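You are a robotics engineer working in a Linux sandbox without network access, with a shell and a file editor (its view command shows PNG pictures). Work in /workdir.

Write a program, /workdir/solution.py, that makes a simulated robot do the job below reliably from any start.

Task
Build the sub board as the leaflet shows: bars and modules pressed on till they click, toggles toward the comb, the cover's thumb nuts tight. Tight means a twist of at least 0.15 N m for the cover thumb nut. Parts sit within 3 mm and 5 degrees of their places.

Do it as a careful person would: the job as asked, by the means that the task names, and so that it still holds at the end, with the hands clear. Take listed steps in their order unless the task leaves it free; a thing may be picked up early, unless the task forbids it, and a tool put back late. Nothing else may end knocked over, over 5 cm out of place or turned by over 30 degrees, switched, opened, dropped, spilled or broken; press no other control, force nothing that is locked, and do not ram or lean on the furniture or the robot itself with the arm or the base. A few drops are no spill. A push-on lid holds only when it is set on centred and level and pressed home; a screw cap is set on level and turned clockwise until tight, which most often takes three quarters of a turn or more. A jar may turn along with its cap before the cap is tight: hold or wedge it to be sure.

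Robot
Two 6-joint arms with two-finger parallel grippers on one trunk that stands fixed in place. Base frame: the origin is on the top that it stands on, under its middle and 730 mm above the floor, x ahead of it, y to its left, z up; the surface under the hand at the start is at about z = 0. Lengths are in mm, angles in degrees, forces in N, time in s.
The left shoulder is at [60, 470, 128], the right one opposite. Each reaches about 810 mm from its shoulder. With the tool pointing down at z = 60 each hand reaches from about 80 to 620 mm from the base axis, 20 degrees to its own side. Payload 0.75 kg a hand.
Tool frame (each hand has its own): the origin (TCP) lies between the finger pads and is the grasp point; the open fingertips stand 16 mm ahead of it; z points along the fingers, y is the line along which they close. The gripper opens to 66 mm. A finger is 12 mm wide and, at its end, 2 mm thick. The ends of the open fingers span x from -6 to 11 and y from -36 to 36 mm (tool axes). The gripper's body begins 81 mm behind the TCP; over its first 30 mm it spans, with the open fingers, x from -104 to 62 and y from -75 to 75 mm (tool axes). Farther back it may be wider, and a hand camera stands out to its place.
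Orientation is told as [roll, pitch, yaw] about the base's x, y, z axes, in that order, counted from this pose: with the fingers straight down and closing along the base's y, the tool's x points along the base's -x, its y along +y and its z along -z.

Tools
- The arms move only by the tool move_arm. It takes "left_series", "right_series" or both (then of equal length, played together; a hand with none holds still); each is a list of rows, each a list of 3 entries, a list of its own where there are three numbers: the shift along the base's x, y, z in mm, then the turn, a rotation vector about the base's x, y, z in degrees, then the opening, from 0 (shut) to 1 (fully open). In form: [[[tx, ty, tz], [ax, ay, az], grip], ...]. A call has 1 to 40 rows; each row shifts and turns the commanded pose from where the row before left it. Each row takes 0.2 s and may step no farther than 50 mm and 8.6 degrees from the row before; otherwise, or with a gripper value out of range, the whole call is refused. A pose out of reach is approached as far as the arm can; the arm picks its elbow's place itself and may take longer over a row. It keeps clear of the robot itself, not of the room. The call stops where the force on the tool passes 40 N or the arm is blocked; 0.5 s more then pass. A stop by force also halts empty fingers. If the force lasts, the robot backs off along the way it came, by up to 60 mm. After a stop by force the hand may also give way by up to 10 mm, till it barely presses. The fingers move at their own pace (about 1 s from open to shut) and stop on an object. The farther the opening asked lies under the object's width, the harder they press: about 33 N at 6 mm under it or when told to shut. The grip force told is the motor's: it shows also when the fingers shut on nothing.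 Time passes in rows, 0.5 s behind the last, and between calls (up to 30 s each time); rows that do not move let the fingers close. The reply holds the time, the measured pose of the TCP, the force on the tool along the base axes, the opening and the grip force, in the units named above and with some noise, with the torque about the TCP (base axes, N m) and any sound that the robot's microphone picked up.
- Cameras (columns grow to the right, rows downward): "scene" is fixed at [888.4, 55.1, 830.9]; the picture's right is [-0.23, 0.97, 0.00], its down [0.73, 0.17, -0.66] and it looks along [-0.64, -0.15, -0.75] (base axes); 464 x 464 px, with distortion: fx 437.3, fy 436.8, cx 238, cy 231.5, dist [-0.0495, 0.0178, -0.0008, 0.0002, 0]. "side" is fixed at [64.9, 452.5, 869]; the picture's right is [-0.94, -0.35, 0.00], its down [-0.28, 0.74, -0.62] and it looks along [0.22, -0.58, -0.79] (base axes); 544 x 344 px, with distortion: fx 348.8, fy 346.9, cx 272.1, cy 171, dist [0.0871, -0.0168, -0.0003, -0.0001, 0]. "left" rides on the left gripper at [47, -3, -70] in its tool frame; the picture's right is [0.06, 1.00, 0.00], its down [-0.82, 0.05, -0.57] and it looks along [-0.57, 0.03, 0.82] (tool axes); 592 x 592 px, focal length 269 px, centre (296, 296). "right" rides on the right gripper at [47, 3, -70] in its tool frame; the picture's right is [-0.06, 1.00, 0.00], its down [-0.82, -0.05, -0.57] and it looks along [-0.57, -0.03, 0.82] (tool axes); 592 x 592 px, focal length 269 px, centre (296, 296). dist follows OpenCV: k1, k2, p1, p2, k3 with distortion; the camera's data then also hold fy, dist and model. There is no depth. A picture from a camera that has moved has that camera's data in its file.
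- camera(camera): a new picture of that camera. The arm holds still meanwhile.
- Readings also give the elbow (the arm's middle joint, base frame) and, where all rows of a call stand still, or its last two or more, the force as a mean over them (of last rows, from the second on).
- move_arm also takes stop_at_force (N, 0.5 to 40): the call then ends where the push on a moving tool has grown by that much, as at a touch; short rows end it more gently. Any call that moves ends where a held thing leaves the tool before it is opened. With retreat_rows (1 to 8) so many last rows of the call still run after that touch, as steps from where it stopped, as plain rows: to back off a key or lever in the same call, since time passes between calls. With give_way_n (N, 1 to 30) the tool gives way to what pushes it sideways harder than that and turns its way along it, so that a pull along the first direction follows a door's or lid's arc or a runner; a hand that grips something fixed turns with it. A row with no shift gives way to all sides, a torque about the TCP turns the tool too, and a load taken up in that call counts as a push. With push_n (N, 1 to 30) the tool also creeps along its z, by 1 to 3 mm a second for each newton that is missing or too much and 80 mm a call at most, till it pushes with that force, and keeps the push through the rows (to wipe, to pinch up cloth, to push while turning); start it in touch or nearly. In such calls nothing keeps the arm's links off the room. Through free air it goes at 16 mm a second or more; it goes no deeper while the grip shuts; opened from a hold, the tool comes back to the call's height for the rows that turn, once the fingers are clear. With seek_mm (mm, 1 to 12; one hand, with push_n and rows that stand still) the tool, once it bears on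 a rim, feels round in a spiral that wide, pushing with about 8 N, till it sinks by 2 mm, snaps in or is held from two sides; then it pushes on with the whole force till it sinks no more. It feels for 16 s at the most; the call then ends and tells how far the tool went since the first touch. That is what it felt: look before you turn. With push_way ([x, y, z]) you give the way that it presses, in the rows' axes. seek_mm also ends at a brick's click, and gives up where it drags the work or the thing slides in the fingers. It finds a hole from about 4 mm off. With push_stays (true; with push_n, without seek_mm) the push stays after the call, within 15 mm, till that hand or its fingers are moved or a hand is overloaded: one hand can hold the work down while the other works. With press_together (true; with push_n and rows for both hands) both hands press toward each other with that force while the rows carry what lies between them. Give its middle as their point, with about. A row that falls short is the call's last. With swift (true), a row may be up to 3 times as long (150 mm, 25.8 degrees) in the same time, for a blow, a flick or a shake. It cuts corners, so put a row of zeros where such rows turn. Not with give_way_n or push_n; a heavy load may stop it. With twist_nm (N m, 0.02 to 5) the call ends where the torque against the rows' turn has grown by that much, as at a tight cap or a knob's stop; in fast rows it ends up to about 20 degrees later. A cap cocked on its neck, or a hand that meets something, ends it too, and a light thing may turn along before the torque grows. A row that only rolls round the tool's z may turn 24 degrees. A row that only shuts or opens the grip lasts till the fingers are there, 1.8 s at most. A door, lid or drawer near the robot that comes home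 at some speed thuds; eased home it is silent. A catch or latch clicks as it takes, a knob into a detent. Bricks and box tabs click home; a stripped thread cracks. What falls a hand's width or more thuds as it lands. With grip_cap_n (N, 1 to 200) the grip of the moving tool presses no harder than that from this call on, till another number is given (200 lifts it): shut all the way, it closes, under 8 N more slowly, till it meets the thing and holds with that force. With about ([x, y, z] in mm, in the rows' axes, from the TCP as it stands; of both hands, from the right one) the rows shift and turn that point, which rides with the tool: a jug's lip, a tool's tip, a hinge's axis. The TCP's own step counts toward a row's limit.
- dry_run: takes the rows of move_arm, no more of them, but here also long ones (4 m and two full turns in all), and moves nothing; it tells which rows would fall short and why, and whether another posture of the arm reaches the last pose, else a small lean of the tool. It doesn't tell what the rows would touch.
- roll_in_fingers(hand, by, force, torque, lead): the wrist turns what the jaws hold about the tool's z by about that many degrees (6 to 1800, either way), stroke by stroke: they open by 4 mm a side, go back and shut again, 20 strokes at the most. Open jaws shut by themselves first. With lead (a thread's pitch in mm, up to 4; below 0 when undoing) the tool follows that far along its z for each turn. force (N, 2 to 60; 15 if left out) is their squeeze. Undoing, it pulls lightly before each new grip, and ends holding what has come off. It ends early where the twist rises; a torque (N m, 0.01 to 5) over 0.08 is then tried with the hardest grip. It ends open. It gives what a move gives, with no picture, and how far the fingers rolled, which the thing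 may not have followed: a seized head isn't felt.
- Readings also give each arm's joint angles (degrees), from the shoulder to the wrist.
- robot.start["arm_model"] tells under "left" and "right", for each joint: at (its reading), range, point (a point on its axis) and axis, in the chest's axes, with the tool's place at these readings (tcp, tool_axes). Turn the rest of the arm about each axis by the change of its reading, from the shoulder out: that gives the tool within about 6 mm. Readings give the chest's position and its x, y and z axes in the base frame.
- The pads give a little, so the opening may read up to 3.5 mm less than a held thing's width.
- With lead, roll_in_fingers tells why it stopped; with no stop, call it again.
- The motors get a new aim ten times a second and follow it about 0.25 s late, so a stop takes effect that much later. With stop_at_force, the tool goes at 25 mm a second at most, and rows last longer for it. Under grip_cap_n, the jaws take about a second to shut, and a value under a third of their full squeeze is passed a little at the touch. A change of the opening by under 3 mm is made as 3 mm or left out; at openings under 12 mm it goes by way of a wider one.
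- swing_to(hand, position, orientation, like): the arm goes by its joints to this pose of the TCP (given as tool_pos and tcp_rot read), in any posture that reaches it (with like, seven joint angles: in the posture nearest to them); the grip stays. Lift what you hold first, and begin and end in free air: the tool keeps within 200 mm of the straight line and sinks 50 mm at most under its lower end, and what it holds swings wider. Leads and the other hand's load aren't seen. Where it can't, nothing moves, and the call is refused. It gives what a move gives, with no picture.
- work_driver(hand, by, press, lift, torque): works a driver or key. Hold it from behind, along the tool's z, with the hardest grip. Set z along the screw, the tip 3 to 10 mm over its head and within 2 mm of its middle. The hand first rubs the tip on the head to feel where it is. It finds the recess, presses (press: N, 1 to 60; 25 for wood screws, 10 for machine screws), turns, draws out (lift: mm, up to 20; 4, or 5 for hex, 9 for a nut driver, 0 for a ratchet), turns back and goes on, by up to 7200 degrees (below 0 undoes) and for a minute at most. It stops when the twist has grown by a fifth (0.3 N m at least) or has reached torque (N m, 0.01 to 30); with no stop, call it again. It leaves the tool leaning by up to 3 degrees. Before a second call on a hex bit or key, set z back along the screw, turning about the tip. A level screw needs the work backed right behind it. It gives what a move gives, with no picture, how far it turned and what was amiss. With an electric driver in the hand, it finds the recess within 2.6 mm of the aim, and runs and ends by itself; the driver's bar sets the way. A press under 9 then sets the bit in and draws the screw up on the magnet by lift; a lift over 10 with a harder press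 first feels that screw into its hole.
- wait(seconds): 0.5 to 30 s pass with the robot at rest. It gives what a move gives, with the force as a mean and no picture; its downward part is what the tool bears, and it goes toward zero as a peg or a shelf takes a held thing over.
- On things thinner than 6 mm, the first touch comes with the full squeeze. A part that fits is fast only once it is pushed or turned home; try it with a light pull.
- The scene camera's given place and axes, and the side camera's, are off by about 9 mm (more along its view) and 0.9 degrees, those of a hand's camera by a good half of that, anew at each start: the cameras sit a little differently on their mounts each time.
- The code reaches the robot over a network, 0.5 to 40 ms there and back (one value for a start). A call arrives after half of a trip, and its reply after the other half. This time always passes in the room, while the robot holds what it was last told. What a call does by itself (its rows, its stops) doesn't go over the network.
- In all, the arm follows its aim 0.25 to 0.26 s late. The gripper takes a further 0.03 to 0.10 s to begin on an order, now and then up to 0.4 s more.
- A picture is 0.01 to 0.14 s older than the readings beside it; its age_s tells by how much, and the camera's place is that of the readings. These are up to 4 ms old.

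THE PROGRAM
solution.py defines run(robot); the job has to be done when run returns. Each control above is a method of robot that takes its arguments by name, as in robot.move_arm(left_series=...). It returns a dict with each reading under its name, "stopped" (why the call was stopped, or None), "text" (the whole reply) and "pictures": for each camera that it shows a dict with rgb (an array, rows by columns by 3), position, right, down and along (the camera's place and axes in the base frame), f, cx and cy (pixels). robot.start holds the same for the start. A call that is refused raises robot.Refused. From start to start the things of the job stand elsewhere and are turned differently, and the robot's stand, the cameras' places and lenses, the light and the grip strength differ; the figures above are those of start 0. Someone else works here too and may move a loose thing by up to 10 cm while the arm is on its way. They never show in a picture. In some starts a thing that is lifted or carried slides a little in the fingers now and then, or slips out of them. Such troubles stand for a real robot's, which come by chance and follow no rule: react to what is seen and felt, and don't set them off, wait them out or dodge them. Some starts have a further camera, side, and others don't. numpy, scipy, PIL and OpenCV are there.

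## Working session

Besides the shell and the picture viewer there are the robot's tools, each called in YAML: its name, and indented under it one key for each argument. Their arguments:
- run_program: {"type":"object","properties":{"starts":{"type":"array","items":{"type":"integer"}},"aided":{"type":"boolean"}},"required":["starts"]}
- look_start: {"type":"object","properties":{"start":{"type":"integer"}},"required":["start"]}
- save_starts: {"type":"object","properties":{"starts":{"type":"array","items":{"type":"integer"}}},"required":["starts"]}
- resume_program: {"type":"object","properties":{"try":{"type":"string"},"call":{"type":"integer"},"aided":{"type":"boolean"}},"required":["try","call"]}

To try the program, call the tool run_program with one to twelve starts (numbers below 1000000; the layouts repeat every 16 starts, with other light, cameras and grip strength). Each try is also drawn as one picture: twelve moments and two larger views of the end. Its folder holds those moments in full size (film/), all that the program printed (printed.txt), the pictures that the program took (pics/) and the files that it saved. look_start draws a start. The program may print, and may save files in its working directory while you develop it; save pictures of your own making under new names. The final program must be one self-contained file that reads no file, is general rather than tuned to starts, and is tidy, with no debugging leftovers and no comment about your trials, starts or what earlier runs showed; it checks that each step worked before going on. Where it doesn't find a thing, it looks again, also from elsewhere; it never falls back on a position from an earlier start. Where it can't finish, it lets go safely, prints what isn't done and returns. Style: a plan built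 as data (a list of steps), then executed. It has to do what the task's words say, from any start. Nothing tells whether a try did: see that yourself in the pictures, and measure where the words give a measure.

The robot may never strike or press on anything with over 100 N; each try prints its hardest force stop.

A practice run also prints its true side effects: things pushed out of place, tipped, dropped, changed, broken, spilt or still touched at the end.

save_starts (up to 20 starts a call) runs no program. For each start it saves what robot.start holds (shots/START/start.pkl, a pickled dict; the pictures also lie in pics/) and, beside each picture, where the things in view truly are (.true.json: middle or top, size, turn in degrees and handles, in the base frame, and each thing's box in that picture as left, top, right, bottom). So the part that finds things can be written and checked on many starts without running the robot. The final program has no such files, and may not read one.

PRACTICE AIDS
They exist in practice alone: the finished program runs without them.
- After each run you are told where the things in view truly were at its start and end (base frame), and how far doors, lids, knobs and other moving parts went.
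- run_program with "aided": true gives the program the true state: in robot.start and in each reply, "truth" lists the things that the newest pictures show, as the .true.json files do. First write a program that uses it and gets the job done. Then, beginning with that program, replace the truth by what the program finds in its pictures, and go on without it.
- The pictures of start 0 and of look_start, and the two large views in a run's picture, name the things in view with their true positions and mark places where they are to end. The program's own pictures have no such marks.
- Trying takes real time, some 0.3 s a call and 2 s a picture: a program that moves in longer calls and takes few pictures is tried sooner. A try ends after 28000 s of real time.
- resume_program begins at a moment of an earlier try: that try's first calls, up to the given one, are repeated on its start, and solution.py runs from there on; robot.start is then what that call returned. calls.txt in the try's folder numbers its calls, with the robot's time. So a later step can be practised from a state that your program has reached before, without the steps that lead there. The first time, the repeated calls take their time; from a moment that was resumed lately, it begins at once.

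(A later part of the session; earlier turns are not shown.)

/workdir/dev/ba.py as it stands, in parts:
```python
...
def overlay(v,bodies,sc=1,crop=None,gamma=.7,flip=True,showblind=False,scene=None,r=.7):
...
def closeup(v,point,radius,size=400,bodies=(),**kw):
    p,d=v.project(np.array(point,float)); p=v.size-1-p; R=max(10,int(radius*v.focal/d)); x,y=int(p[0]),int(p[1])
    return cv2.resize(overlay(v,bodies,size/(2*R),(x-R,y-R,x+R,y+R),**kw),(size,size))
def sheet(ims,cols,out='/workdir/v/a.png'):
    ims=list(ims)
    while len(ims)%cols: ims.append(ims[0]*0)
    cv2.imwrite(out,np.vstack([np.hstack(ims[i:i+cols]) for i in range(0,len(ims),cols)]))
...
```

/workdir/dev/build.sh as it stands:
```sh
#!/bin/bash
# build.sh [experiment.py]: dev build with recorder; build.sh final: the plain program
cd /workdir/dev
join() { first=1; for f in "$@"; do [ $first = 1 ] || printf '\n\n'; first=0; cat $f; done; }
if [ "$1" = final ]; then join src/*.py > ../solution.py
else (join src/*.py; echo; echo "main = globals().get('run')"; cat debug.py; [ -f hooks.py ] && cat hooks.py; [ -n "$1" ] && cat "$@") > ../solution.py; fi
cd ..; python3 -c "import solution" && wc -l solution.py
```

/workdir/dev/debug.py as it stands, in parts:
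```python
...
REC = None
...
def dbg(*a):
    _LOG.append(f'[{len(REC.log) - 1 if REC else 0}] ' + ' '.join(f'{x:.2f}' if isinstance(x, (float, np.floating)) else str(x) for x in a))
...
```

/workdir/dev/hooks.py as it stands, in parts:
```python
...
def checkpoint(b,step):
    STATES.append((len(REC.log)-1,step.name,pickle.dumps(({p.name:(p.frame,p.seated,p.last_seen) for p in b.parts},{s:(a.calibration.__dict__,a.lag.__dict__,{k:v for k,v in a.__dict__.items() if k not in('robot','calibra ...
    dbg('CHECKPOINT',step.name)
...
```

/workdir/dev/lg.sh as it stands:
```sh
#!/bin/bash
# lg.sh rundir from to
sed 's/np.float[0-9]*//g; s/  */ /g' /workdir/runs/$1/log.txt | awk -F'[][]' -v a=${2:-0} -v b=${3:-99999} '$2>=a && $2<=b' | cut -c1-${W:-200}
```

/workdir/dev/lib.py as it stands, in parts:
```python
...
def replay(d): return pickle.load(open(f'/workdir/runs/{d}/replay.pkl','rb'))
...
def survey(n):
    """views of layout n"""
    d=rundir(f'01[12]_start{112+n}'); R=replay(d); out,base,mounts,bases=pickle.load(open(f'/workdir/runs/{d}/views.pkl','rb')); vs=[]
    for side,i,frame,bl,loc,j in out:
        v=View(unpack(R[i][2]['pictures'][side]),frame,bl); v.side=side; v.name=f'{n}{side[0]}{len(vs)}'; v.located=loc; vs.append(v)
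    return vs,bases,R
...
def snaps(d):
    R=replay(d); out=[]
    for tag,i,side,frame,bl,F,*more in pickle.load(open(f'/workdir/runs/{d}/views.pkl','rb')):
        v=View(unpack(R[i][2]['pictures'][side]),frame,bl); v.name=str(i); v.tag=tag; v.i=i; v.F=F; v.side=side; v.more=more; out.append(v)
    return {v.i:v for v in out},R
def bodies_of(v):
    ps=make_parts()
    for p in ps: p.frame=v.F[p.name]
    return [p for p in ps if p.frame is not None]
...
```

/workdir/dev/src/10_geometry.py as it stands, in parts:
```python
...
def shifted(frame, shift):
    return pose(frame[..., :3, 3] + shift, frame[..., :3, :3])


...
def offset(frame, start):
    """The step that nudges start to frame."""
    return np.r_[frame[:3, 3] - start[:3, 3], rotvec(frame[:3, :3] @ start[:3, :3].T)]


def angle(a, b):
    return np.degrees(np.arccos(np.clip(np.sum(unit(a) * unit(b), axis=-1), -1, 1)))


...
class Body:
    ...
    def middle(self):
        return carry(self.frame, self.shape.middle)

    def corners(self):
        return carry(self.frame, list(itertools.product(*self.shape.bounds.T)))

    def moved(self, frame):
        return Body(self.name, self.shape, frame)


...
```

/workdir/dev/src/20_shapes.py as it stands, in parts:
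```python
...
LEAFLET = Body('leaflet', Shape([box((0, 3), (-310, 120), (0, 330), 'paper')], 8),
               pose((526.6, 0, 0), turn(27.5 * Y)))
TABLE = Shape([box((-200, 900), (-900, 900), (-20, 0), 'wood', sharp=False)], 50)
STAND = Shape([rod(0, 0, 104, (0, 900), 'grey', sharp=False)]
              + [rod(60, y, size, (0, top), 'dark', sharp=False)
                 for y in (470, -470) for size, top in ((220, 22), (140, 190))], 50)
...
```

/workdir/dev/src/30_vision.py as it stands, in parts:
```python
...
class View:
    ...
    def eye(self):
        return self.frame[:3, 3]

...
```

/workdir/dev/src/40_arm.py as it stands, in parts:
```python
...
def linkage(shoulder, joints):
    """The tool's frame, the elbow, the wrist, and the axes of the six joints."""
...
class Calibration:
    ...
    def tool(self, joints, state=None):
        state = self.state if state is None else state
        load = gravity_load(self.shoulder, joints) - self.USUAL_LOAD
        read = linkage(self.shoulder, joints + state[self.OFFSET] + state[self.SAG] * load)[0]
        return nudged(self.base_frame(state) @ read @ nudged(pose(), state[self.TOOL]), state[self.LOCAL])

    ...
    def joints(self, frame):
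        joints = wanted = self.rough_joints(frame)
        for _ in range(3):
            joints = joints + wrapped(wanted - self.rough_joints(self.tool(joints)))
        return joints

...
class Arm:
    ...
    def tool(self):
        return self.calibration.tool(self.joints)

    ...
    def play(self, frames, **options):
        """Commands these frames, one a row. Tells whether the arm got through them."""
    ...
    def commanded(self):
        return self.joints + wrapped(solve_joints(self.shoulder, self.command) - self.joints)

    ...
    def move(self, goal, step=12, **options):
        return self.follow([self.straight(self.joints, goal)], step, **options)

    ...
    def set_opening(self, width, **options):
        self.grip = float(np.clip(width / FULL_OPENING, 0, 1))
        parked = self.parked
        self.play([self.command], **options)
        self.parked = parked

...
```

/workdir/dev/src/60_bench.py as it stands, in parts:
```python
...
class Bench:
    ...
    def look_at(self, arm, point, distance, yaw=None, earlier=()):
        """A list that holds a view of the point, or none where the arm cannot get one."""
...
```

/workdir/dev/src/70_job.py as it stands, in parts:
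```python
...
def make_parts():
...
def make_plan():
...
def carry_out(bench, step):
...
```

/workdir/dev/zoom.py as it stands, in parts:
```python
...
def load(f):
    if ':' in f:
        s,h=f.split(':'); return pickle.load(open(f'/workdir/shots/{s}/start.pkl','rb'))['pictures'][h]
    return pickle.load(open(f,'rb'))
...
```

```bash
cd /workdir/dev; cat > u2.py <<'E'
from lib import *
d=sys.argv[1]
V,R=snaps(d); ks=sorted(V)
for a,b in zip(ks,ks[1:]):
    v=V[a]
    if v.tag and V[b].tag==v.tag and len(sys.argv)>2 and sys.argv[2] in v.tag:
        w=V[b]; p=[p for p in bodies_of(w) if p.name==w.tag][0]
        ts=[t for t in R[b][2]['truth'] if t['name'] in p.name]
        if not ts: continue
        t=min(ts,key=lambda t:np.linalg.norm(np.array(t['centre'])-p.middle()))
        z=p.corners()[:,2]
        print(b,p.name[:12],p.middle(),p.middle()-t['centre'],'tilt',round(angle(p.frame[:3,2],Z),1),t['tilt'],'ft',np.array([z.min(),z.max()])-t['foot_top_z'])
E
python3 u2.py 015_start0 amp | awk 'NR%1==0' | cut -c1-150 | tail -42
```

```text
598 twenty five  [120.5  -80.28  73.02] [ 0.5  -0.28  0.02] tilt 0.2 0 ft [ 0.4  -0.36]
617 twenty five  [289.93 -88.7  151.7 ] [-0.07  0.3  -0.3 ] tilt 0.2 0 ft [ 0.04 -0.64]
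620 twenty five  [288.86 -88.55  76.38] [-0.14  0.45  0.38] tilt 0.1 0 ft [-0.18 -0.07]
634 twenty five  [287.99 -84.09  60.65] [-0.01 -0.09 -0.35] tilt 0.3 0 ft [-0.05 -0.64]
652 first twenty [120.54 -81.17  69.32] [0.54 0.83 0.32] tilt 0.1 0 ft [-0.23 -0.14]
671 first twenty [ 288.39 -104.57  148.87] [-0.61  0.43 -0.13] tilt 0.5 1 ft [ 0.02 -0.29]
674 first twenty [ 285.86 -104.86   74.98] [-0.14  0.14 -0.02] tilt 0.1 0 ft [ 0.37 -0.42]
688 first twenty [ 288.28 -102.14   60.95] [ 0.28 -0.14 -0.05] tilt 0.3 1 ft [ 0.33 -0.43]
708 second twent [122.69 -83.22  72.09] [-0.31 -0.22  0.09] tilt 0.5 0 ft [ 0.24 -0.06]
730 second twent [ 286.23 -122.06  151.18] [0.23 0.94 0.18] tilt 0.6 1 ft [0.28 0.08]
733 second twent [ 288.57 -123.06   77.1 ] [-0.43  0.94  0.1 ] tilt 0.3 0 ft [ 0.35 -0.15]
748 second twent [ 288.06 -120.79   60.73] [ 0.06  0.21 -0.27] tilt 0.4 1 ft [-0.02 -0.53]
766 ten amp brea [292.19  -4.08 147.14] [110.19   6.92  78.14] tilt 2.5 85 ft [82.58 73.69]
805 ten amp brea [ 120.85 -159.08   70.4 ] [ 0.85 -0.08 -0.6 ] tilt 0.6 1 ft [-0.51 -1.68]
822 ten amp brea [ 289.06 -139.55  152.12] [0.06 0.45 0.12] tilt 0.5 1 ft [ 0.5  -0.27]
825 ten amp brea [ 292.74 -133.09  129.16] [ 2.74  1.91 -4.84] tilt 3.7 5 ft [-2.19 -6.48]
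848 ten amp brea [ 287.45 -139.87   95.85] [ 2.45  0.13 -1.15] tilt 0.6 5 ft [ 3.1  -4.41]
850 ten amp brea [ 291.17 -140.6    79.52] [ 1.17 -1.6  -0.48] tilt 0.3 5 ft [ 2.94 -3.89]
866 ten amp brea [ 288.59 -139.78   59.5 ] [ 0.59 -0.78 -1.5 ] tilt 0.5 0 ft [-1.39 -1.62]
886 six amp brea [121.07 -81.57  74.15] [0.07 0.43 0.15] tilt 0.2 0 ft [ 0.48 -0.18]
906 six amp brea [ 287.11 -156.89  149.8 ] [ 0.11  0.11 -0.2 ] tilt 0.2 0 ft [ 0.21 -0.61]
909 six amp brea [ 288.32 -159.07   76.87] [ 0.32 -0.07 -0.13] tilt 0.4 1 ft [ 0.21 -0.47]
922 six amp brea [ 288.19 -155.98   60.51] [ 0.19  0.02 -0.49] tilt 0.1 0 ft [-0.07 -0.91]
```

```bash
cd /workdir/dev; cat > u3.py <<'E'
from lib import *
V,R=snaps('015_start0')
last=None
for i in range(1000,len(R)):
    t=[(t['name'][:9],t['centre'],t['yaw'],t['tilt'],t['foot_top_z']) for t in R[i][2].get('truth',[]) if t['name'] in('sub board cover','comb busbar') or (t['name']=='cable entry' and abs(t['centre'][1]+93)<9) or ('nut' in t['name'] and t['centre'][2]>80)]
    if R[i][0]=='camera' and t!=last: print(i,t)
    last=t
print([i for i in V if i>1000])
ims=[overlay(V[i],[],1) for i in (1008,1027,1032,1066,1127,1138) if i in V]
sheet(ims,3)
E
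python3 u3.py
```

```text
1020 [('comb busb', [243.0, -110.0, 73.0], -90.0, 6, [60.0, 87.0]), ('cable ent', [376.0, -93.0, 38.0], 90.0, 3, [27.0, 50.0]), ('sub board', [290.0, -92.0, 144.0], -90.0, 1, [114.0, 173.0])]
[1003, 1008, 1010, 1012, 1018, 1020, 1022, 1027, 1032, 1034, 1036, 1044, 1046, 1054, 1056, 1062, 1064, 1066, 1069, 1073, 1076, 1078, 1084, 1086, 1096, 1098, 1105, 1107, 1115, 1117, 1123, 1125, 1127, 1132, 1138]
```

```bash
cd /workdir/dev; sed -i "s/if R\[i\]\[0\]=='camera' and t!=last/if t!=last and t/" u3.py; python3 u3.py | cut -c1-330 | sed 's/\.0//g' | head -40
```

```text
1000 [('comb busb', [243, -109, 75], -90, 0, [64, 87]), ('cable ent', [376, -93, 38], 90, 3, [27, 50]), ('sub board', [408, -373, 43], -90, 0, [15, 70])]
1001 [('comb busb', [243, -109, 75], -90, 0, [63, 86]), ('cable ent', [376, -93, 38], 90, 3, [27, 50]), ('sub board', [408, -373, 43], -90, 0, [15, 70])]
1004 [('comb busb', [243, -110, 75], -90, 0, [63, 86]), ('cable ent', [376, -93, 38], 90, 3, [27, 50]), ('sub board', [408, -373, 43], -90, 0, [15, 70])]
1005 [('comb busb', [244, -109, 74], -90, 1, [62, 86]), ('cable ent', [376, -93, 38], 90, 3, [27, 50]), ('sub board', [408, -373, 43], -90, 0, [15, 70])]
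1006 [('comb busb', [243, -110, 73], -90, 6, [60, 87]), ('cable ent', [376, -93, 38], 90, 3, [27, 50]), ('sub board', [408, -373, 43], -90, 0, [15, 70])]
1016 [('comb busb', [243, -110, 73], -90, 6, [60, 87]), ('cable ent', [376, -93, 38], 90, 3, [27, 50]), ('sub board', [407, -373, 43], -90, 0, [15, 70])]
1017 [('comb busb', [243, -110, 73], -90, 6, [60, 87]), ('cable ent', [376, -93, 38], 90, 3, [27, 50]), ('sub board', [406, -375, 74], -90, 0, [46, 102])]
1019 [('comb busb', [243, -110, 73], -90, 6, [60, 87]), ('cable ent', [376, -93, 38], 90, 3, [27, 50]), ('sub board', [290, -92, 144], -90, 1, [115, 173])]
1020 [('comb busb', [243, -110, 73], -90, 6, [60, 87]), ('cable ent', [376, -93, 38], 90, 3, [27, 50]), ('sub board', [290, -92, 144], -90, 1, [114, 173])]
1021 [('comb busb', [243, -110, 73], -90, 6, [60, 87]), ('cable ent', [376, -93, 38], 90, 3, [27, 50]), ('sub board', [289, -91, 100], -90, 1, [70, 130])]
1023 [('comb busb', [243, -110, 73], -90, 6, [60, 87]), ('cable ent', [376, -93, 38], 90, 3, [27, 50]), ('sub board', [288, -92, 93], -90, 2, [62, 124])]
1024 [('comb busb', [243, -110, 73], -90, 6, [60, 87]), ('cable ent', [376, -93, 38], 90, 3, [27, 50]), ('sub board', [287, -91, 83], -90, 2, [51, 115])]
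1025 [('comb busb', [243, -110, 73], -90, 6, [60, 87]), ('cable ent', [377, -93, 38], 90, 1, [27, 50]), ('sub board', [288, -91, 79], -90, 2, [47, 111])]
1026 [('comb busb', [243, -110, 73], -90, 6, [60, 87]), ('cable ent', [376, -93, 38], 90, 3, [27, 50]), ('sub board', [288, -91, 78], -90, 2, [47, 110])]
1028 [('comb busb', [243, -110, 73], -90, 7, [60, 87]), ('cable ent', [377, -93, 38], 90, 3, [27, 50]), ('sub board', [288, -91, 79], -90, 2, [47, 110])]
1029 [('comb busb', [243, -110, 73], -90, 7, [60, 87]), ('cable ent', [377, -93, 38], 90, 3, [27, 50]), ('sub board', [288, -91, 78], -90, 2, [47, 110])]
1068 [('comb busb', [243, -110, 73], -90, 7, [59, 87]), ('cable ent', [377, -93, 38], 90, 3, [27, 50]), ('sub board', [288, -91, 78], -90, 2, [47, 110])]
1070 [('comb busb', [243, -110, 73], -90, 12, [58, 88]), ('cable ent', [376, -93, 38], 90, 3, [27, 50]), ('sub board', [288, -92, 80], -90, 3, [47, 114])]
1071 [('comb busb', [242, -110, 72], -90, 20, [56, 88]), ('cable ent', [376, -93, 38], 90, 3, [27, 50]), ('sub board', [288, -92, 80], -90, 3, [47, 114])]
1124 [('comb busb', [242, -110, 72], -90, 20, [56, 88]), ('cable ent', [376, -93, 38], 90, 3, [27, 50]), ('sub board', [288, -92, 80], -90, 3, [47, 114]), ('cover thu', [353, -193, 129], 135, 3, [120, 138])]
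1126 [('comb busb', [242, -110, 72], -90, 20, [56, 88]), ('cable ent', [376, -93, 38], 90, 3, [27, 50]), ('sub board', [288, -92, 80], -90, 3, [47, 114]), ('cover thu', [353, -194, 119], 135, 3, [110, 129])]
1128 [('comb busb', [242, -110, 72], -90, 20, [56, 88]), ('cable ent', [376, -93, 38], 90, 3, [27, 50]), ('sub board', [288, -92, 80], -90, 3, [47, 114]), ('cover thu', [354, -193, 116], 135, 3, [107, 125])]
1129 [('comb busb', [242, -110, 72], -90, 20, [56, 88]), ('cable ent', [376, -93, 38], 90, 3, [27, 50]), ('sub board', [288, -92, 80], -90, 3, [47, 114]), ('cover thu', [354, -193, 114], 135, 3, [105, 123])]
1130 [('comb busb', [242, -110, 72], -90, 20, [56, 88]), ('cable ent', [376, -93, 38], 90, 3, [27, 50]), ('sub board', [288, -91, 80], -90, 2, [47, 113]), ('cover thu', [354, -192, 105], 135, 3, [95, 114])]
1131 [('comb busb', [242, -110, 72], -90, 20, [56, 88]), ('cable ent', [376, -93, 38], 90, 3, [27, 50]), ('sub board', [288, -91, 79], -90, 2, [47, 111]), ('cover thu', [354, -192, 103], 135, 0, [94, 111])]
1133 [('comb busb', [242, -110, 72], -90, 21, [56, 88]), ('cable ent', [377, -93, 38], 90, 3, [27, 50]), ('sub board', [288, -91, 79], -90, 2, [47, 111]), ('cover thu', [355, -192, 102], -85, 0, [94, 111])]
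1134 [('comb busb', [242, -110, 72], -90, 21, [56, 88]), ('cable ent', [377, -93, 38], 90, 3, [27, 50]), ('sub board', [288, -91, 79], -90, 2, [47, 110]), ('cover thu', [355, -192, 101], -92, 0, [93, 110])]
1135 [('comb busb', [242, -110, 71], -90, 25, [55, 88]), ('cable ent', [377, -93, 38], 90, 3, [27, 50]), ('sub board', [289, -91, 78], -90, 2, [47, 110]), ('cover thu', [355, -192, 101], 34, 0, [92, 109])]
[1003, 1008, 1010, 1012, 1018, 1020, 1022, 1027, 1032, 1034, 1036, 1044, 1046, 1054, 1056, 1062, 1064, 1066, 1069, 1073, 1076, 1078, 1084, 1086, 1096, 1098, 1105, 1107, 1115, 1117, 1123, 1125, 1127, 1132, 1138]
```

View /workdir/v/a.png

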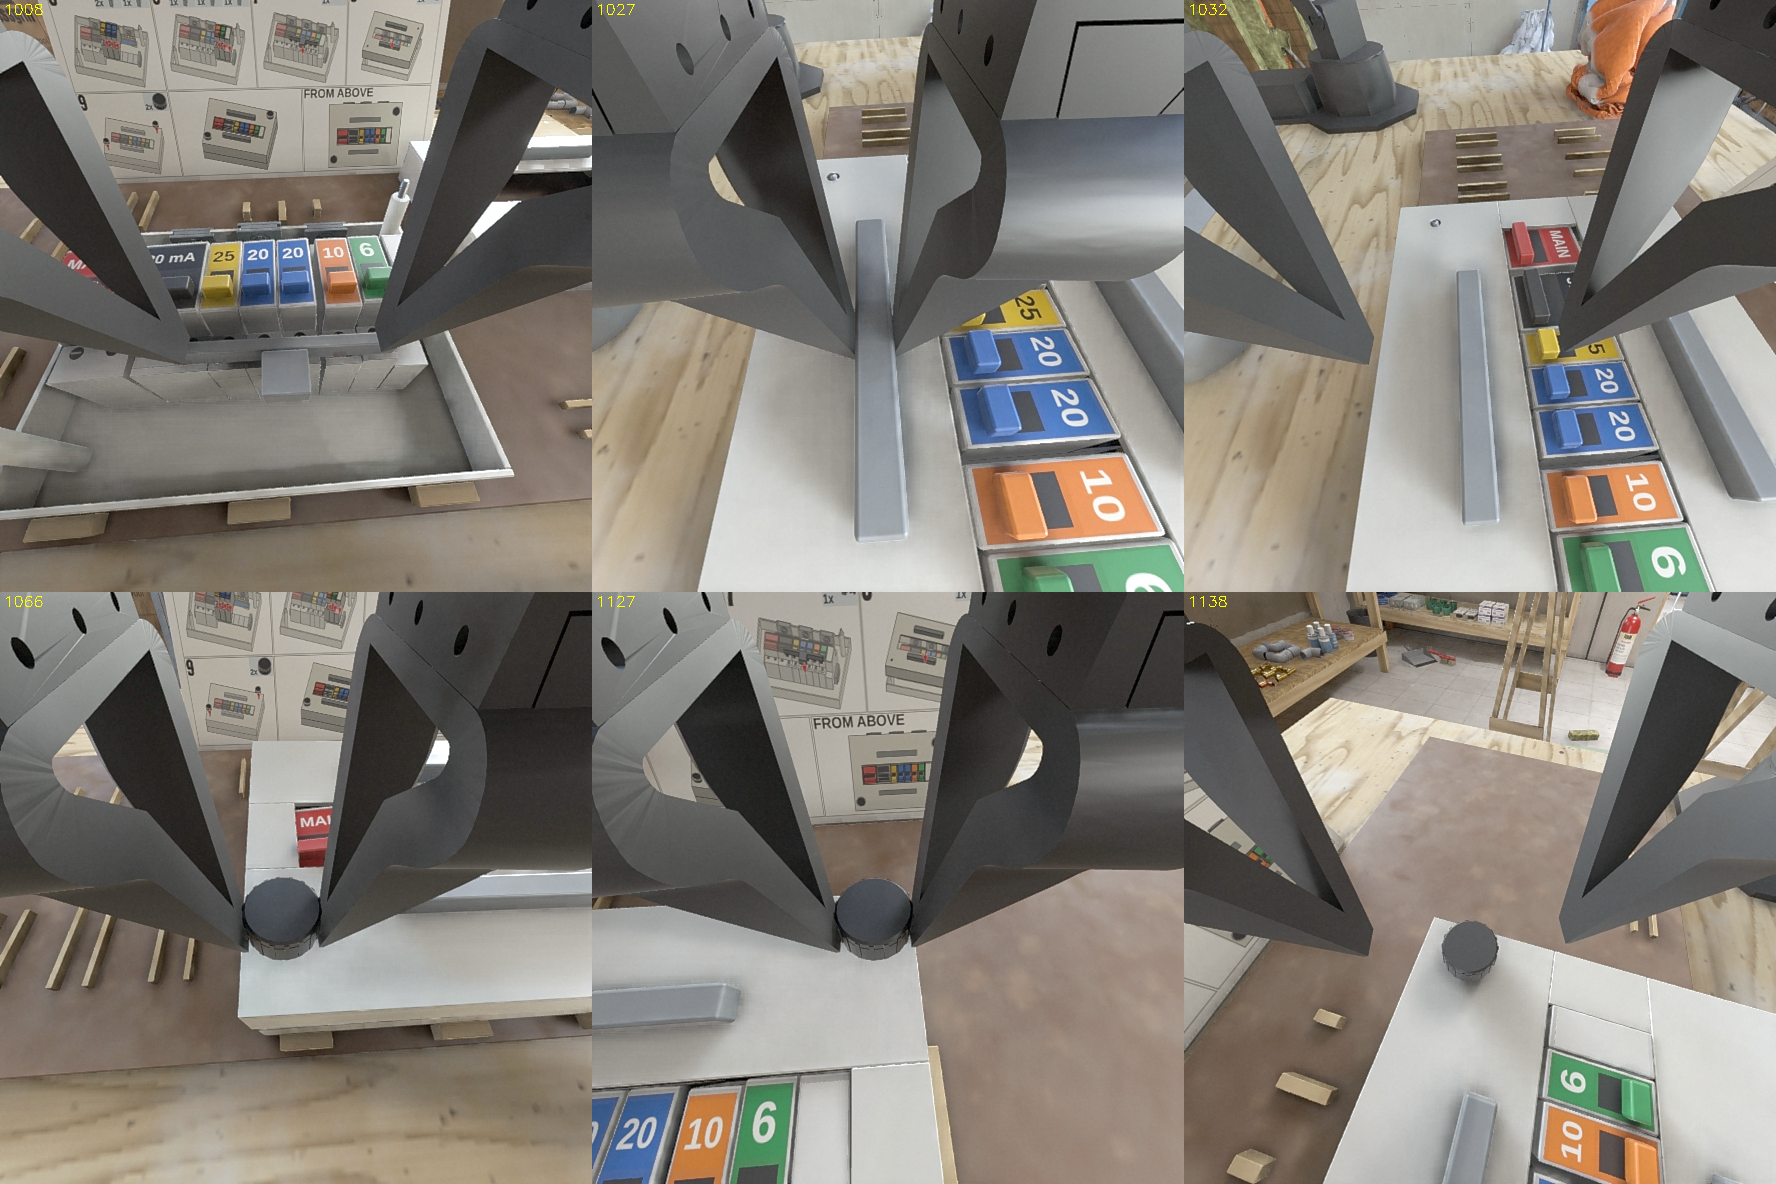

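```bash
cd /workdir/dev; cat > mkres.py <<'E'
# mkres.py rundir call  -> res.py (embedded state)
import sys,pickle,base64
S=pickle.load(open(f'/workdir/runs/{sys.argv[1]}/states.pkl','rb'))
if len(sys.argv)<3: print([(s[0],s[1]) for s in S]); sys.exit()
k=[i for i,s in enumerate(S) if s[0]==int(sys.argv[2])][0]
open('res.py','w').write(f'''
import base64
DONE={k+1}
def restore(robot):
    P,A,base=pickle.loads(base64.b64decode({base64.b64encode(S[k][2])!r}))
    b=Bench.__new__(Bench); b.robot=robot; b.parts=make_parts(); b.leaflet=LEAFLET.moved(LEAFLET.frame); b.table,b.stand=Body('table',TABLE,base),Body('stand',STAND,base); b.arms={{}}
    for p in b.parts: p.frame,p.seated,p.last_seen=P[p.name]
    for s,(c,l,d) in A.items():
        a=Arm(robot,s,base); a.calibration.__dict__.update(c); a.lag.__dict__.update(l); a.__dict__.update(d); b.arms[s]=a
    return b
''')
E
python3 mkres.py 015_start0; python3 mkres.py 015_start0 978; sed -n '976,981p' ../runs/015_start0/calls.txt
cat > x5.py <<'E'
def main(robot):
    bench=restore(robot); plan=make_plan()[DONE:]
    step=plan[0]._replace(seating=plan[0].seating._replace(force=32))
    carry_out(bench,step); checkpoint(bench,step)
    arm=bench.arms['right']
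    for p,yaw in (((250,-110,75),0),((250,-110,75),90),((250,-60,75),-60),((377,-93,35),180),((377,-93,35),90)):
        bench.look_at(arm,p,120,yaw)
E
./build.sh res.py x5.py
```

```text
[(73, 'cable entry'), (104, 'cable entry'), (148, 'cable entry'), (399, 'earth bar'), (464, 'neutral bar'), (531, 'main switch'), (585, 'earth leakage breaker'), (639, 'twenty five amp breaker'), (693, 'twenty amp breaker'), (753, 'twenty amp breaker'), (871, 'ten amp breaker'), (927, 'six amp breaker'), (978, 'blank module'), (1008, 'comb busbar'), (1032, 'sub board cover'), (1073, 'cover thumb nut'), (1138, 'cover thumb nut')]
976 1649.6 s move_arm
977 1650.3 s move_arm
978 1650.3 s camera
979 1653.1 s move_arm
980 1653.1 s camera
981 1657.9 s move_arm
2050 solution.py
```

resume_program:
  try: "015_start0"
  call: 978
  aided: true

```text
start 0: the program ran to its end; ended at 1705 s after 40 calls; force stops 9, the hardest at 48 N; side effects: none; picture: runs/016_start0/film.png
truly, at the start (base frame, mm): comb busbar middle [426.0, -113.0, 30.0], turned -90.0 degrees; cable entry middle [149.0, -305.0, 12.0], turned -32.0 degrees; cable entry middle [243.0, -320.0, 27.0], turned 101.0 degrees; cable entry middle [226.0, -472.0, 27.0], turned -3.0 degrees; sub board cover middle [408.0, -373.0, 43.0], turned -90.0 degrees; main switch middle [484.0, 183.0, 33.0], turned -83.0 degrees; earth leakage breaker middle [408.0, 112.0, 55.0], turned -90.0 degrees; twenty five amp breaker middle [263.0, 152.0, 55.0], turned -90.0 degrees; twenty amp breaker middle [263.0, 277.0, 55.0], turned -90.0 degrees; twenty amp breaker middle [263.0, 87.0, 55.0], turned -90.0 degrees; ten amp breaker middle [408.0, 272.0, 55.0], turned -90.0 degrees; six amp breaker middle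 [263.0, 215.0, 55.0], turned -90.0 degrees; blank module middle [448.0, 37.0, 51.0], turned -90.0 degrees; earth bar middle [479.0, -207.0, 22.0], turned 37.0 degrees; neutral bar middle [474.0, -29.0, 22.0], turned -9.0 degrees; cover thumb nut middle [226.0, -560.0, 9.0], turned 144.0 degrees
truly, at the end (base frame, mm): comb busbar middle [243.0, -112.0, 73.0], turned -90.0 degrees; cable entry middle [376.0, -148.0, 35.0], turned -90.0 degrees; cable entry middle [376.0, -93.0, 38.0], turned 90.0 degrees; cable entry middle [376.0, -38.0, 35.0], turned 90.0 degrees; sub board cover middle [408.0, -373.0, 43.0], turned -90.0 degrees; main switch middle [287.0, -18.0, 62.0], turned -90.0 degrees; earth leakage breaker middle [287.0, -57.0, 62.0], turned -90.0 degrees; twenty five amp breaker middle [288.0, -83.0, 61.0], turned -90.0 degrees; twenty amp breaker middle [287.0, -119.0, 61.0], turned -90.0 degrees; twenty amp breaker middle [288.0, -101.0, 61.0], turned -90.0 degrees; ten amp breaker middle [287.0, -138.0, 61.0], turned -90.0 degrees; six amp breaker middle [288.0, -156.0, 61.0], turned -90.0 degrees; blank module middle [288.0, -174.0, 57.0], turned -90.0 degrees; earth bar middle [348.0, -50.0, 32.0], turned -90.0 degrees; neutral bar middle [348.0, -136.0, 32.0], turned 90.0 degrees; cover thumb nut middle [226.0, -560.0, 9.0], turned 144.0 degrees
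```

```bash
cd /workdir/dev; ./lg.sh 016_start0; cat > u4.py <<'E'
from lib import *
d=sys.argv[1]; names=sys.argv[2].split(',')
R=replay(d); last=None
for i in range(int(sys.argv[3]) if len(sys.argv)>3 else 0,min(len(R),int(sys.argv[4]) if len(sys.argv)>4 else 99999)):
    t=[(t['name'][:9],t['centre'],t['yaw'],t['tilt'],t['foot_top_z']) for t in R[i][2].get('truth',[]) if any(n in t['name'] for n in names) and ('entry' not in t['name'] or abs(t['centre'][1]+93)<9 or len(names)==1)]
    if t!=last and t: print(i,R[i][0][:4],str(t).replace('.0','').replace("'",''))
    last=t
E
python3 u4.py 016_start0 comb; cat > u5.py <<'E'
from lib import *
V,R=snaps('016_start0'); ks=sorted(V)[-5:]; ims=[]
for i,p in zip(ks,((250,-110,75),(250,-110,75),(250,-60,75),(377,-93,35),(377,-93,35))):
    ims.append(closeup(V[i],p,45,600))
sheet(ims,3)
E
python3 u5.py
```

```text
[0] LEG comb busbar right (-12, 0, 18.5) True [ 253.5 -111. 60.7] 0.07
[4] examine comb busbar [((0.69), (0.82))] [0.64] [ 0.1 -0.39 -0.26 -0.48 -0.33 -0.18]
[7] descent [-0.65 -0.93 -0.65 -0.24 0.04 -0.08] [2.3 1. 3.6]
[8] grip 18.70 20 [-0.15 -0.77 0.15 -0.03 0.04 0.23] [-0.5 -0.1 -0.79 -0.21 -0. -0.31]
[10] in hand comb busbar 0.69 44.78 [ 0.06 -0.01 0.43 -0.27 0.75 0.06] [0.23 0.13 0.46 0.51 0.82 0.25]
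[12] in hand comb busbar 0.69 45.98 [ 0.11 -0.03 0.34 0.26 1.36 -0.07] [0.2 0.14 0.38 0.38 0.65 0.22]
[14] in hand comb busbar 0.61 49.02 [-0.04 -0.04 0.4 0.05 0.32 -0.11] [0.22 0.13 0.4 0.38 0.64 0.23]
[19] lined up 5 [ 0.02 0.68 1.95 0.18 -0.01 -0.05]
[20] sunk [-1.09 -1.13 -5.76 -0.2 0.18 0.34] [1.6 3.3 6.2]
[21] lowered [-1.09 -1.5 -0.96 -0.2 0.19 0.26] [ 0.2 1.9 10.4]
[22] bear [-0.87 -0.82 0.2 -0.52 0.28 -0.25] [2.8 4.3 8.7] [-0.05 0.07 0.44 -0.08 0.19 0.1 ] False
[23] bear [-0.77 -0.49 0.3 -0.42 0.28 -0.25] [-0.3 -1.4 8.7] [-0.03 0.5 0.4 0.02 0.68 0.26] False
[24] bear [-0.23 -0.11 0.57 -0.11 0.19 -0.03] [ 1.8 2.5 11. ] [-0.08 0.8 0.5 0.16 0.83 0.13] False
[25] bear [-0.06 0.74 0.86 0.1 -0.01 0.08] [ 2.1 2.2 13.2] [-0.04 1.09 0.62 0.18 0.77 0.09] False
[26] bear [ 0.04 0.97 0.95 0.2 -0. 0.08] [ 1. 0.3 16.8] [-0.04 1.39 0.77 0.27 0.63 -0. ] False
[27] bear [ 0.08 1.12 1.13 0.4 -0.1 0.09] [-2. -2.3 19.8] [-0.03 1.57 1.08 0.34 0.25 -0.07] False
[28] bear [ 0.22 1.24 1.22 0.51 -0.2 0.2 ] [ 1.4 0.7 25. ] [-0.01 1.71 1.46 0.35 -0.26 -0.2 ] False
[29] bear [ 0.58 1.24 1.32 0.51 -0.1 0.2 ] [ 0.3 -0.1 31. ] [-0.09 1.92 1.73 0.49 -0.67 -0.47] False
[30] bear [ 0.69 1.05 1.61 0.31 -0.41 0.08] [ 0.6 -0.2 36.6] [ 0.03 2.12 1.99 0.2 -1. -0.26] False
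[31] in hand comb busbar 0.59 28.41 [-0.2 -0.02 0.22 0.01 -0.15 0.01] [0.3 0.13 0.61 0.47 1.01 0.35]
[31] by vision [-0.36 -1.26 -1.27 -0.1 0.35 -0.03]
[36] RESULT comb busbar 0.53 [ 0.09 -0.59 -2.75 0.85 0.83 -0.35] [([243.0, -112.0, 73.0], -90.0, 4)]
[36] CHECKPOINT comb busbar
[40] cpu 5.01
0 star [(comb busb, [427, -113, 30], -90, 0, [18, 41])]
8 move [(comb busb, [426, -112, 30], -90, 0, [18, 41])]
9 move [(comb busb, [425, -111, 57], -90, 0, [45, 69])]
11 move [(comb busb, [241, -111, 126], -90, 0, [115, 138])]
13 move [(comb busb, [243, -111, 93], -90, 1, [81, 105])]
15 move [(comb busb, [243, -111, 88], -90, 2, [76, 100])]
16 move [(comb busb, [243, -110, 88], -90, 2, [76, 100])]
17 move [(comb busb, [243, -110, 86], -90, 2, [74, 98])]
18 move [(comb busb, [243, -111, 85], -90, 2, [73, 97])]
20 move [(comb busb, [244, -109, 79], -91, 2, [67, 92])]
21 move [(comb busb, [244, -109, 75], -90, 2, [62, 87])]
22 move [(comb busb, [244, -110, 74], -90, 2, [61, 86])]
23 move [(comb busb, [244, -110, 73], -90, 2, [61, 86])]
25 move [(comb busb, [243, -111, 73], -90, 2, [61, 85])]
28 move [(comb busb, [243, -112, 73], -90, 3, [61, 85])]
30 move [(comb busb, [243, -111, 73], -90, 4, [60, 85])]
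33 move [(comb busb, [243, -112, 73], -90, 1, [61, 85])]
34 move [(comb busb, [243, -112, 73], -90, 4, [60, 85])]
```

View /workdir/v/a.png

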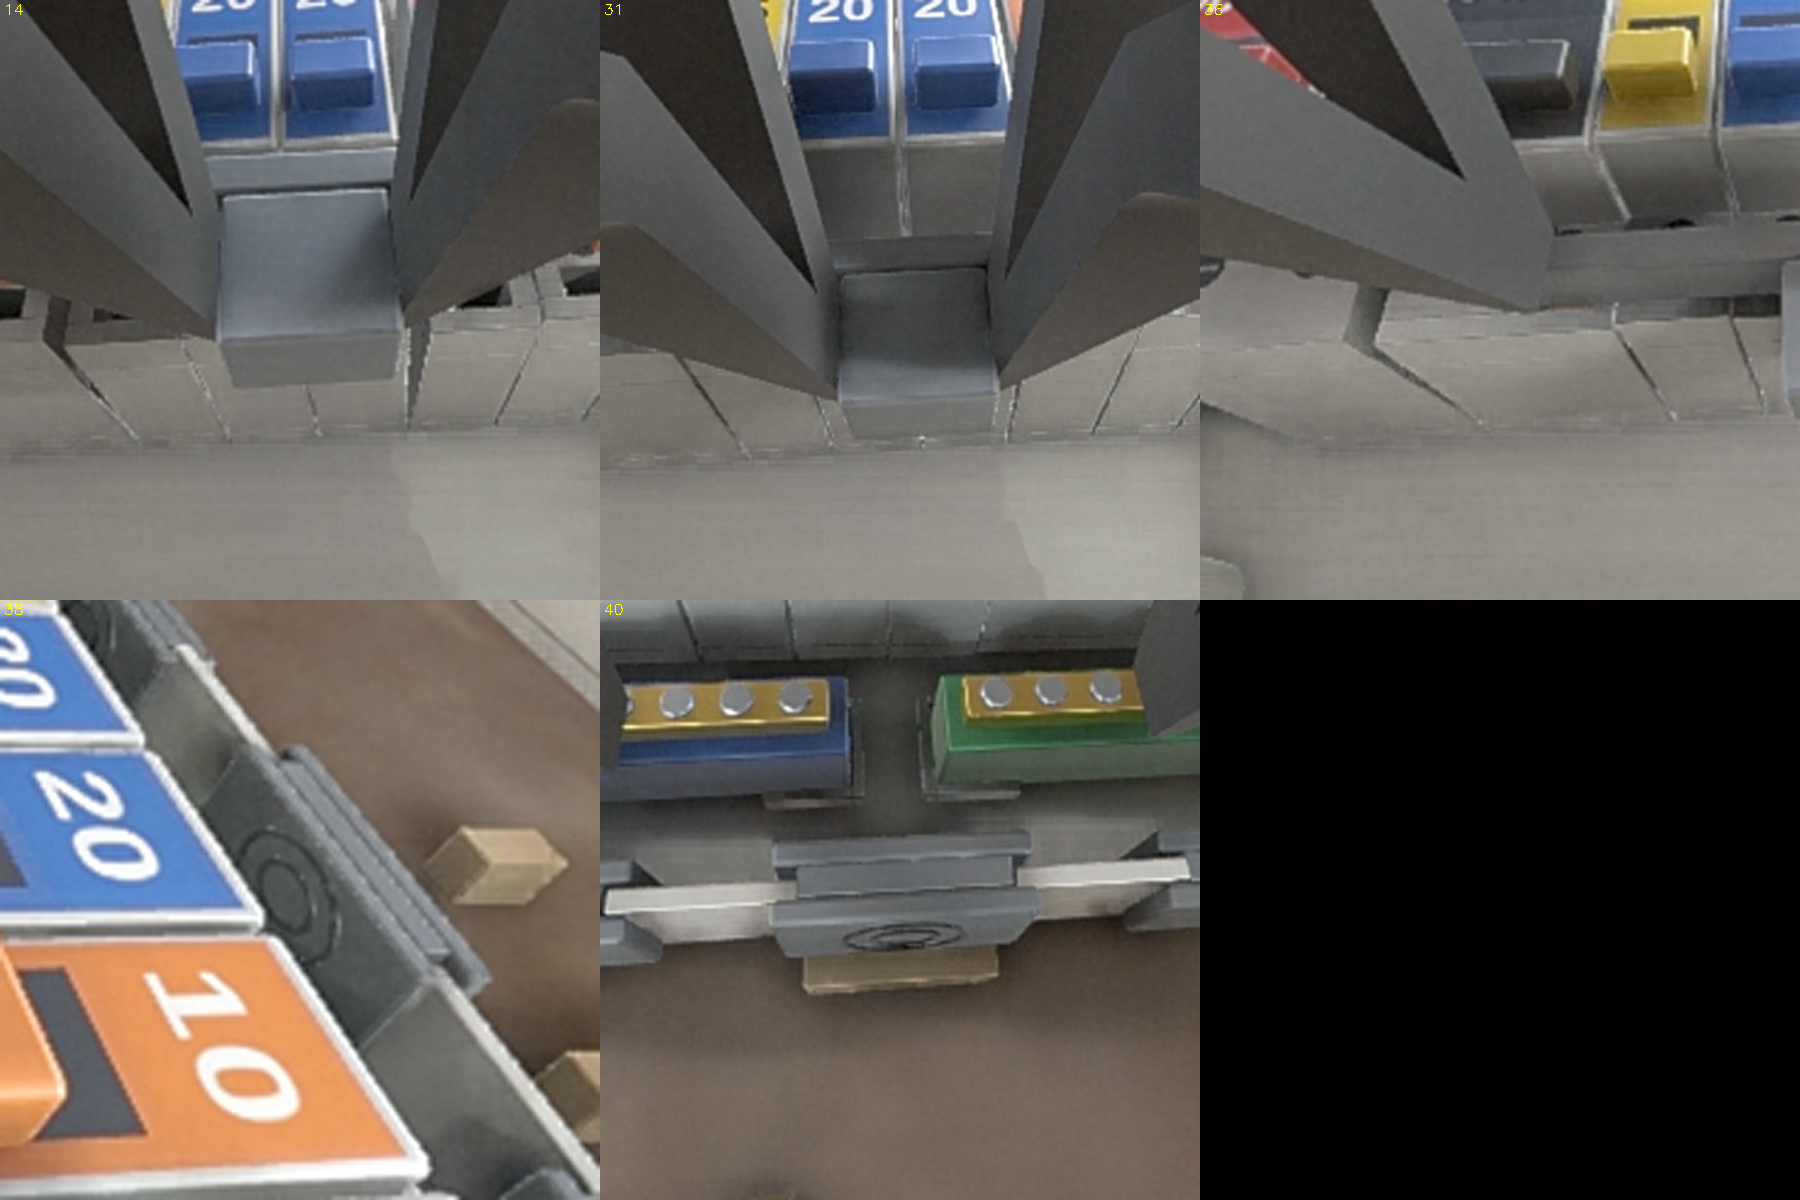

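```bash
cd /workdir/dev; python3 - <<'E'
from lib import *
R=replay('015_start0')
for i in (1069,1070,1131,1133,1134,1135):
    n,kw,r=R[i]
    print(i,n,[l for l in r['text'].splitlines() if not l.startswith(('left','chest','right_elbow'))], {k:v for k,v in r.items() if k not in('text','truth','pictures') and not k.startswith(('left','right','chest'))})
E
tail -3 ../runs/016_start0/calls.txt; head -2 ../runs/016_start0/calls.txt
```

```text
1069 camera ['taken'] {'stopped': None, 'taken': ''}
1070 roll_in_fingers ['time: 1823.7', 'right_tool_pos: [220.0, 9.8, 108.8]', 'right_tcp_rot: [-2.0, -1.1, -104.9]', 'right_ft_force: [1.2, 4.7, 4.1]', 'right_wrist_torque: [-0.27, -0.19, 0.01]', 'right_opening: 24.2', 'right_grasp_force: 12.7', 'right_joint angles: [70.8, 32.8, 0.0, 64.9, 2.0, 83.6, 175.4]', 'stops so far: 10, the hardest at 48 N', 'fingers rolled: 156.0', 'strokes: 5', 'stopped: the arm has no room for the strokes'] {'stopped': 'the arm has no room for the strokes', 'time': 1823.7, 'stops so far': '10, the hardest at 48 N', 'fingers rolled': 156.0, 'strokes': 5}
1131 move_arm ['time: 1923.8', 'right_tool_pos: [353.9, -190.0, 113.7]', 'right_tcp_rot: [1.1, 0.7, 2.0]', 'right_ft_force: [1.4, 1.9, 11.5]', 'right_wrist_torque: [-0.29, 0.24, 0.0]', 'right_opening: 24.0', 'right_grasp_force: 32.8', 'right_joint angles: [43.0, 12.1, 0.0, 96.5, 1.4, 71.3, 40.5]', "right joints allow a turn about the tool's z of: [130.0, -210.0]", 'stops so far: 10, the hardest at 48 N'] {'stopped': None, 'time': 1923.8, 'stops so far': '10, the hardest at 48 N'}
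1133 roll_in_fingers ['time: 2000.1', 'right_tool_pos: [357.4, -188.4, 113.9]', 'right_tcp_rot: [-1.8, 0.5, -102.4]', 'right_ft_force: [0.9, 1.4, -0.4]', 'right_mean force: [1.19, 0.84, 0.29]', 'right_wrist_torque: [-0.11, 0.2, 0.0]', 'right_opening: 65.8', 'right_grasp_force: 0.0', 'right_joint angles: [42.6, 13.2, 0.0, 94.9, 1.9, 72.5, 144.3]', 'stops so far: 10, the hardest at 48 N', 'fingers rolled: 194.0', 'strokes: 5'] {'stopped': None, 'time': 2000.1, 'stops so far': '10, the hardest at 48 N', 'fingers rolled': 194.0, 'strokes': 5}
1134 roll_in_fingers ['time: 2064.8', 'right_tool_pos: [355.3, -192.9, 112.5]', 'right_tcp_rot: [-1.9, 0.7, -110.4]', 'right_ft_force: [2.3, 1.7, 2.1]', 'right_mean force: [1.75, 1.72, 2.48]', 'right_wrist_torque: [-0.15, 0.04, 0.05]', 'right_opening: 66.0', 'right_grasp_force: 0.1', 'right_joint angles: [42.2, 12.2, 0.0, 96.6, 2.2, 71.4, 151.9]', 'stops so far: 10, the hardest at 48 N', 'fingers rolled: 370.0', 'strokes: 3'] {'stopped': None, 'time': 2064.8, 'stops so far': '10, the hardest at 48 N', 'fingers rolled': 370.0, 'strokes': 3}
1135 roll_in_fingers ['time: 2159.8', 'right_tool_pos: [352.7, -187.7, 109.5]', 'right_tcp_rot: [-2.3, 1.7, -68.8]', 'right_ft_force: [-2.4, -1.5, 1.1]', 'right_mean force: [-1.85, -1.56, 2.38]', 'right_wrist_torque: [-0.07, 0.21, -0.01]', 'right_opening: 66.0', 'right_grasp_force: 0.1', 'right_joint angles: [42.8, 13.5, 0.0, 95.4, 2.6, 72.7, 110.7]', 'stops so far: 10, the hardest at 48 N', 'fingers rolled: 220.0', 'strokes: 5', 'stopped: the twist at the wrist rose to the torque asked for'] {'stopped': 'the twist at the wrist rose to the torque asked for', 'time': 2159.8, 'stops so far': '10, the hardest at 48 N', 'fingers rolled': 220.0, 'strokes': 5}
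1016 1699.1 s camera
1017 1704.5 s move_arm
1018 1704.6 s camera
1 4.0 s swing_to
2 4.7 s swing_to
```

```bash
cd /workdir/dev; cat > x6.py <<'E'
def tr(*names): return str([(t['centre'],t['yaw'],t['tilt'],t['foot_top_z']) for t in REC.log[-1][2].get('truth',[]) if any(n in t['name'] for n in names)]).replace('.0','')
def spin(arm,deg,rows,**o):
    q=arm.commanded()+np.linspace(0,deg,rows+1)[1:,None]*np.eye(6)[5]
    return arm.play(linkage(arm.shoulder,q)[0],**o)
def tighten(bench,arm):
    t=arm.tool()
    for stroke in range(10):
        done=False
        while arm.joints[5]<140:
            spin(arm,16,2)
            tq=np.array(arm.reply['right_wrist_torque'])@arm.reading[:3,2]
            dbg('spin',stroke,arm.joints[5],arm.commanded()[5]-arm.joints[5],tq,arm.force,offset(arm.tool(),t)[:3],tr('nut','sub board'),arm.clicked)
            if abs(tq)>0.4: done=True;break
        arm.set_opening(40)
        arm.held=None
        if done: break
        spin(arm,-150-arm.joints[5],16); dbg('back',np.array(arm.reply['right_wrist_torque'])@arm.reading[:3,2])
        arm.set_opening(0)
        dbg('regrip',arm.opening,offset(arm.tool(),t)[:3])
    arm.move(shifted(arm.tool(), 40 * Z))
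def main(robot):
    bench, plan = Bench(robot, make_parts()), make_plan()
    bench.survey()
    bench.parts.sort(key=lambda p:'nut' in p.name and p.frame is not None and p.frame[1,3]>-400 and -1)
    for step in plan[-3:]:
        carry_out(bench, step); checkpoint(bench, step); dbg(tr('nut','sub board'))
    arm=bench.arms['right']
    for p,yaw in (((222,7,95),None),((354,-193,95),None),((288,-93,90),None)):
        bench.look_at(arm,p,150,yaw)
E
./build.sh x6.py
```

```text
2062 solution.py
```

run_program:
  starts: [3]
  aided: true

```text
start 3: the program ran to its end; ended at 650 s after 508 calls; force stops 0; side effects: none; picture: runs/017_start3/film.png
truly, at the start (base frame, mm): comb busbar middle [426.0, -113.0, 30.0], turned -90.0 degrees; cable entry middle [188.0, -376.0, 27.0], turned -172.0 degrees; cable entry middle [134.0, -292.0, 12.0], turned -88.0 degrees; cable entry middle [196.0, -483.0, 27.0], turned -45.0 degrees; sub board cover middle [408.0, -373.0, 43.0], turned -90.0 degrees; main switch middle [488.0, 203.0, 33.0], turned 19.0 degrees; earth leakage breaker middle [408.0, 112.0, 55.0], turned -90.0 degrees; twenty five amp breaker middle [263.0, 152.0, 55.0], turned -90.0 degrees; twenty amp breaker middle [263.0, 277.0, 55.0], turned -90.0 degrees; twenty amp breaker middle [263.0, 87.0, 55.0], turned -90.0 degrees; ten amp breaker middle [408.0, 272.0, 55.0], turned -90.0 degrees; six amp breaker middle [263.0, 215.0, 55.0], turned -90.0 degrees; blank module middle [448.0, 37.0, 51.0], turned -90.0 degrees; earth bar middle [475.0, -160.0, 22.0], turned 106.0 degrees; neutral bar middle [483.0, -70.0, 28.0], turned -90.0 degrees; cover thumb nut middle [130.0, -340.0, 9.0], turned 16.0 degrees
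truly, at the end (base frame, mm): comb busbar middle [426.0, -113.0, 30.0], turned -90.0 degrees; cable entry middle [187.0, -376.0, 27.0], turned -172.0 degrees; cable entry middle [134.0, -292.0, 12.0], turned -88.0 degrees; cable entry middle [195.0, -483.0, 27.0], turned -45.0 degrees; sub board cover middle [287.0, -93.0, 75.0], turned -91.0 degrees; main switch middle [487.0, 202.0, 33.0], turned 26.0 degrees; earth leakage breaker middle [408.0, 112.0, 55.0], turned -90.0 degrees; twenty five amp breaker middle [263.0, 152.0, 55.0], turned -90.0 degrees; twenty amp breaker middle [263.0, 277.0, 55.0], turned -90.0 degrees; twenty amp breaker middle [263.0, 87.0, 55.0], turned -90.0 degrees; ten amp breaker middle [408.0, 272.0, 55.0], turned -90.0 degrees; six amp breaker middle [263.0, 215.0, 55.0], turned -90.0 degrees; blank module middle [448.0, 37.0, 51.0], turned -90.0 degrees; earth bar middle [475.0, -161.0, 22.0], turned 106.0 degrees; neutral bar middle [483.0, -70.0, 28.0], turned -90.0 degrees; cover thumb nut middle [353.0, -194.0, 98.0], turned -71.0 degrees
```

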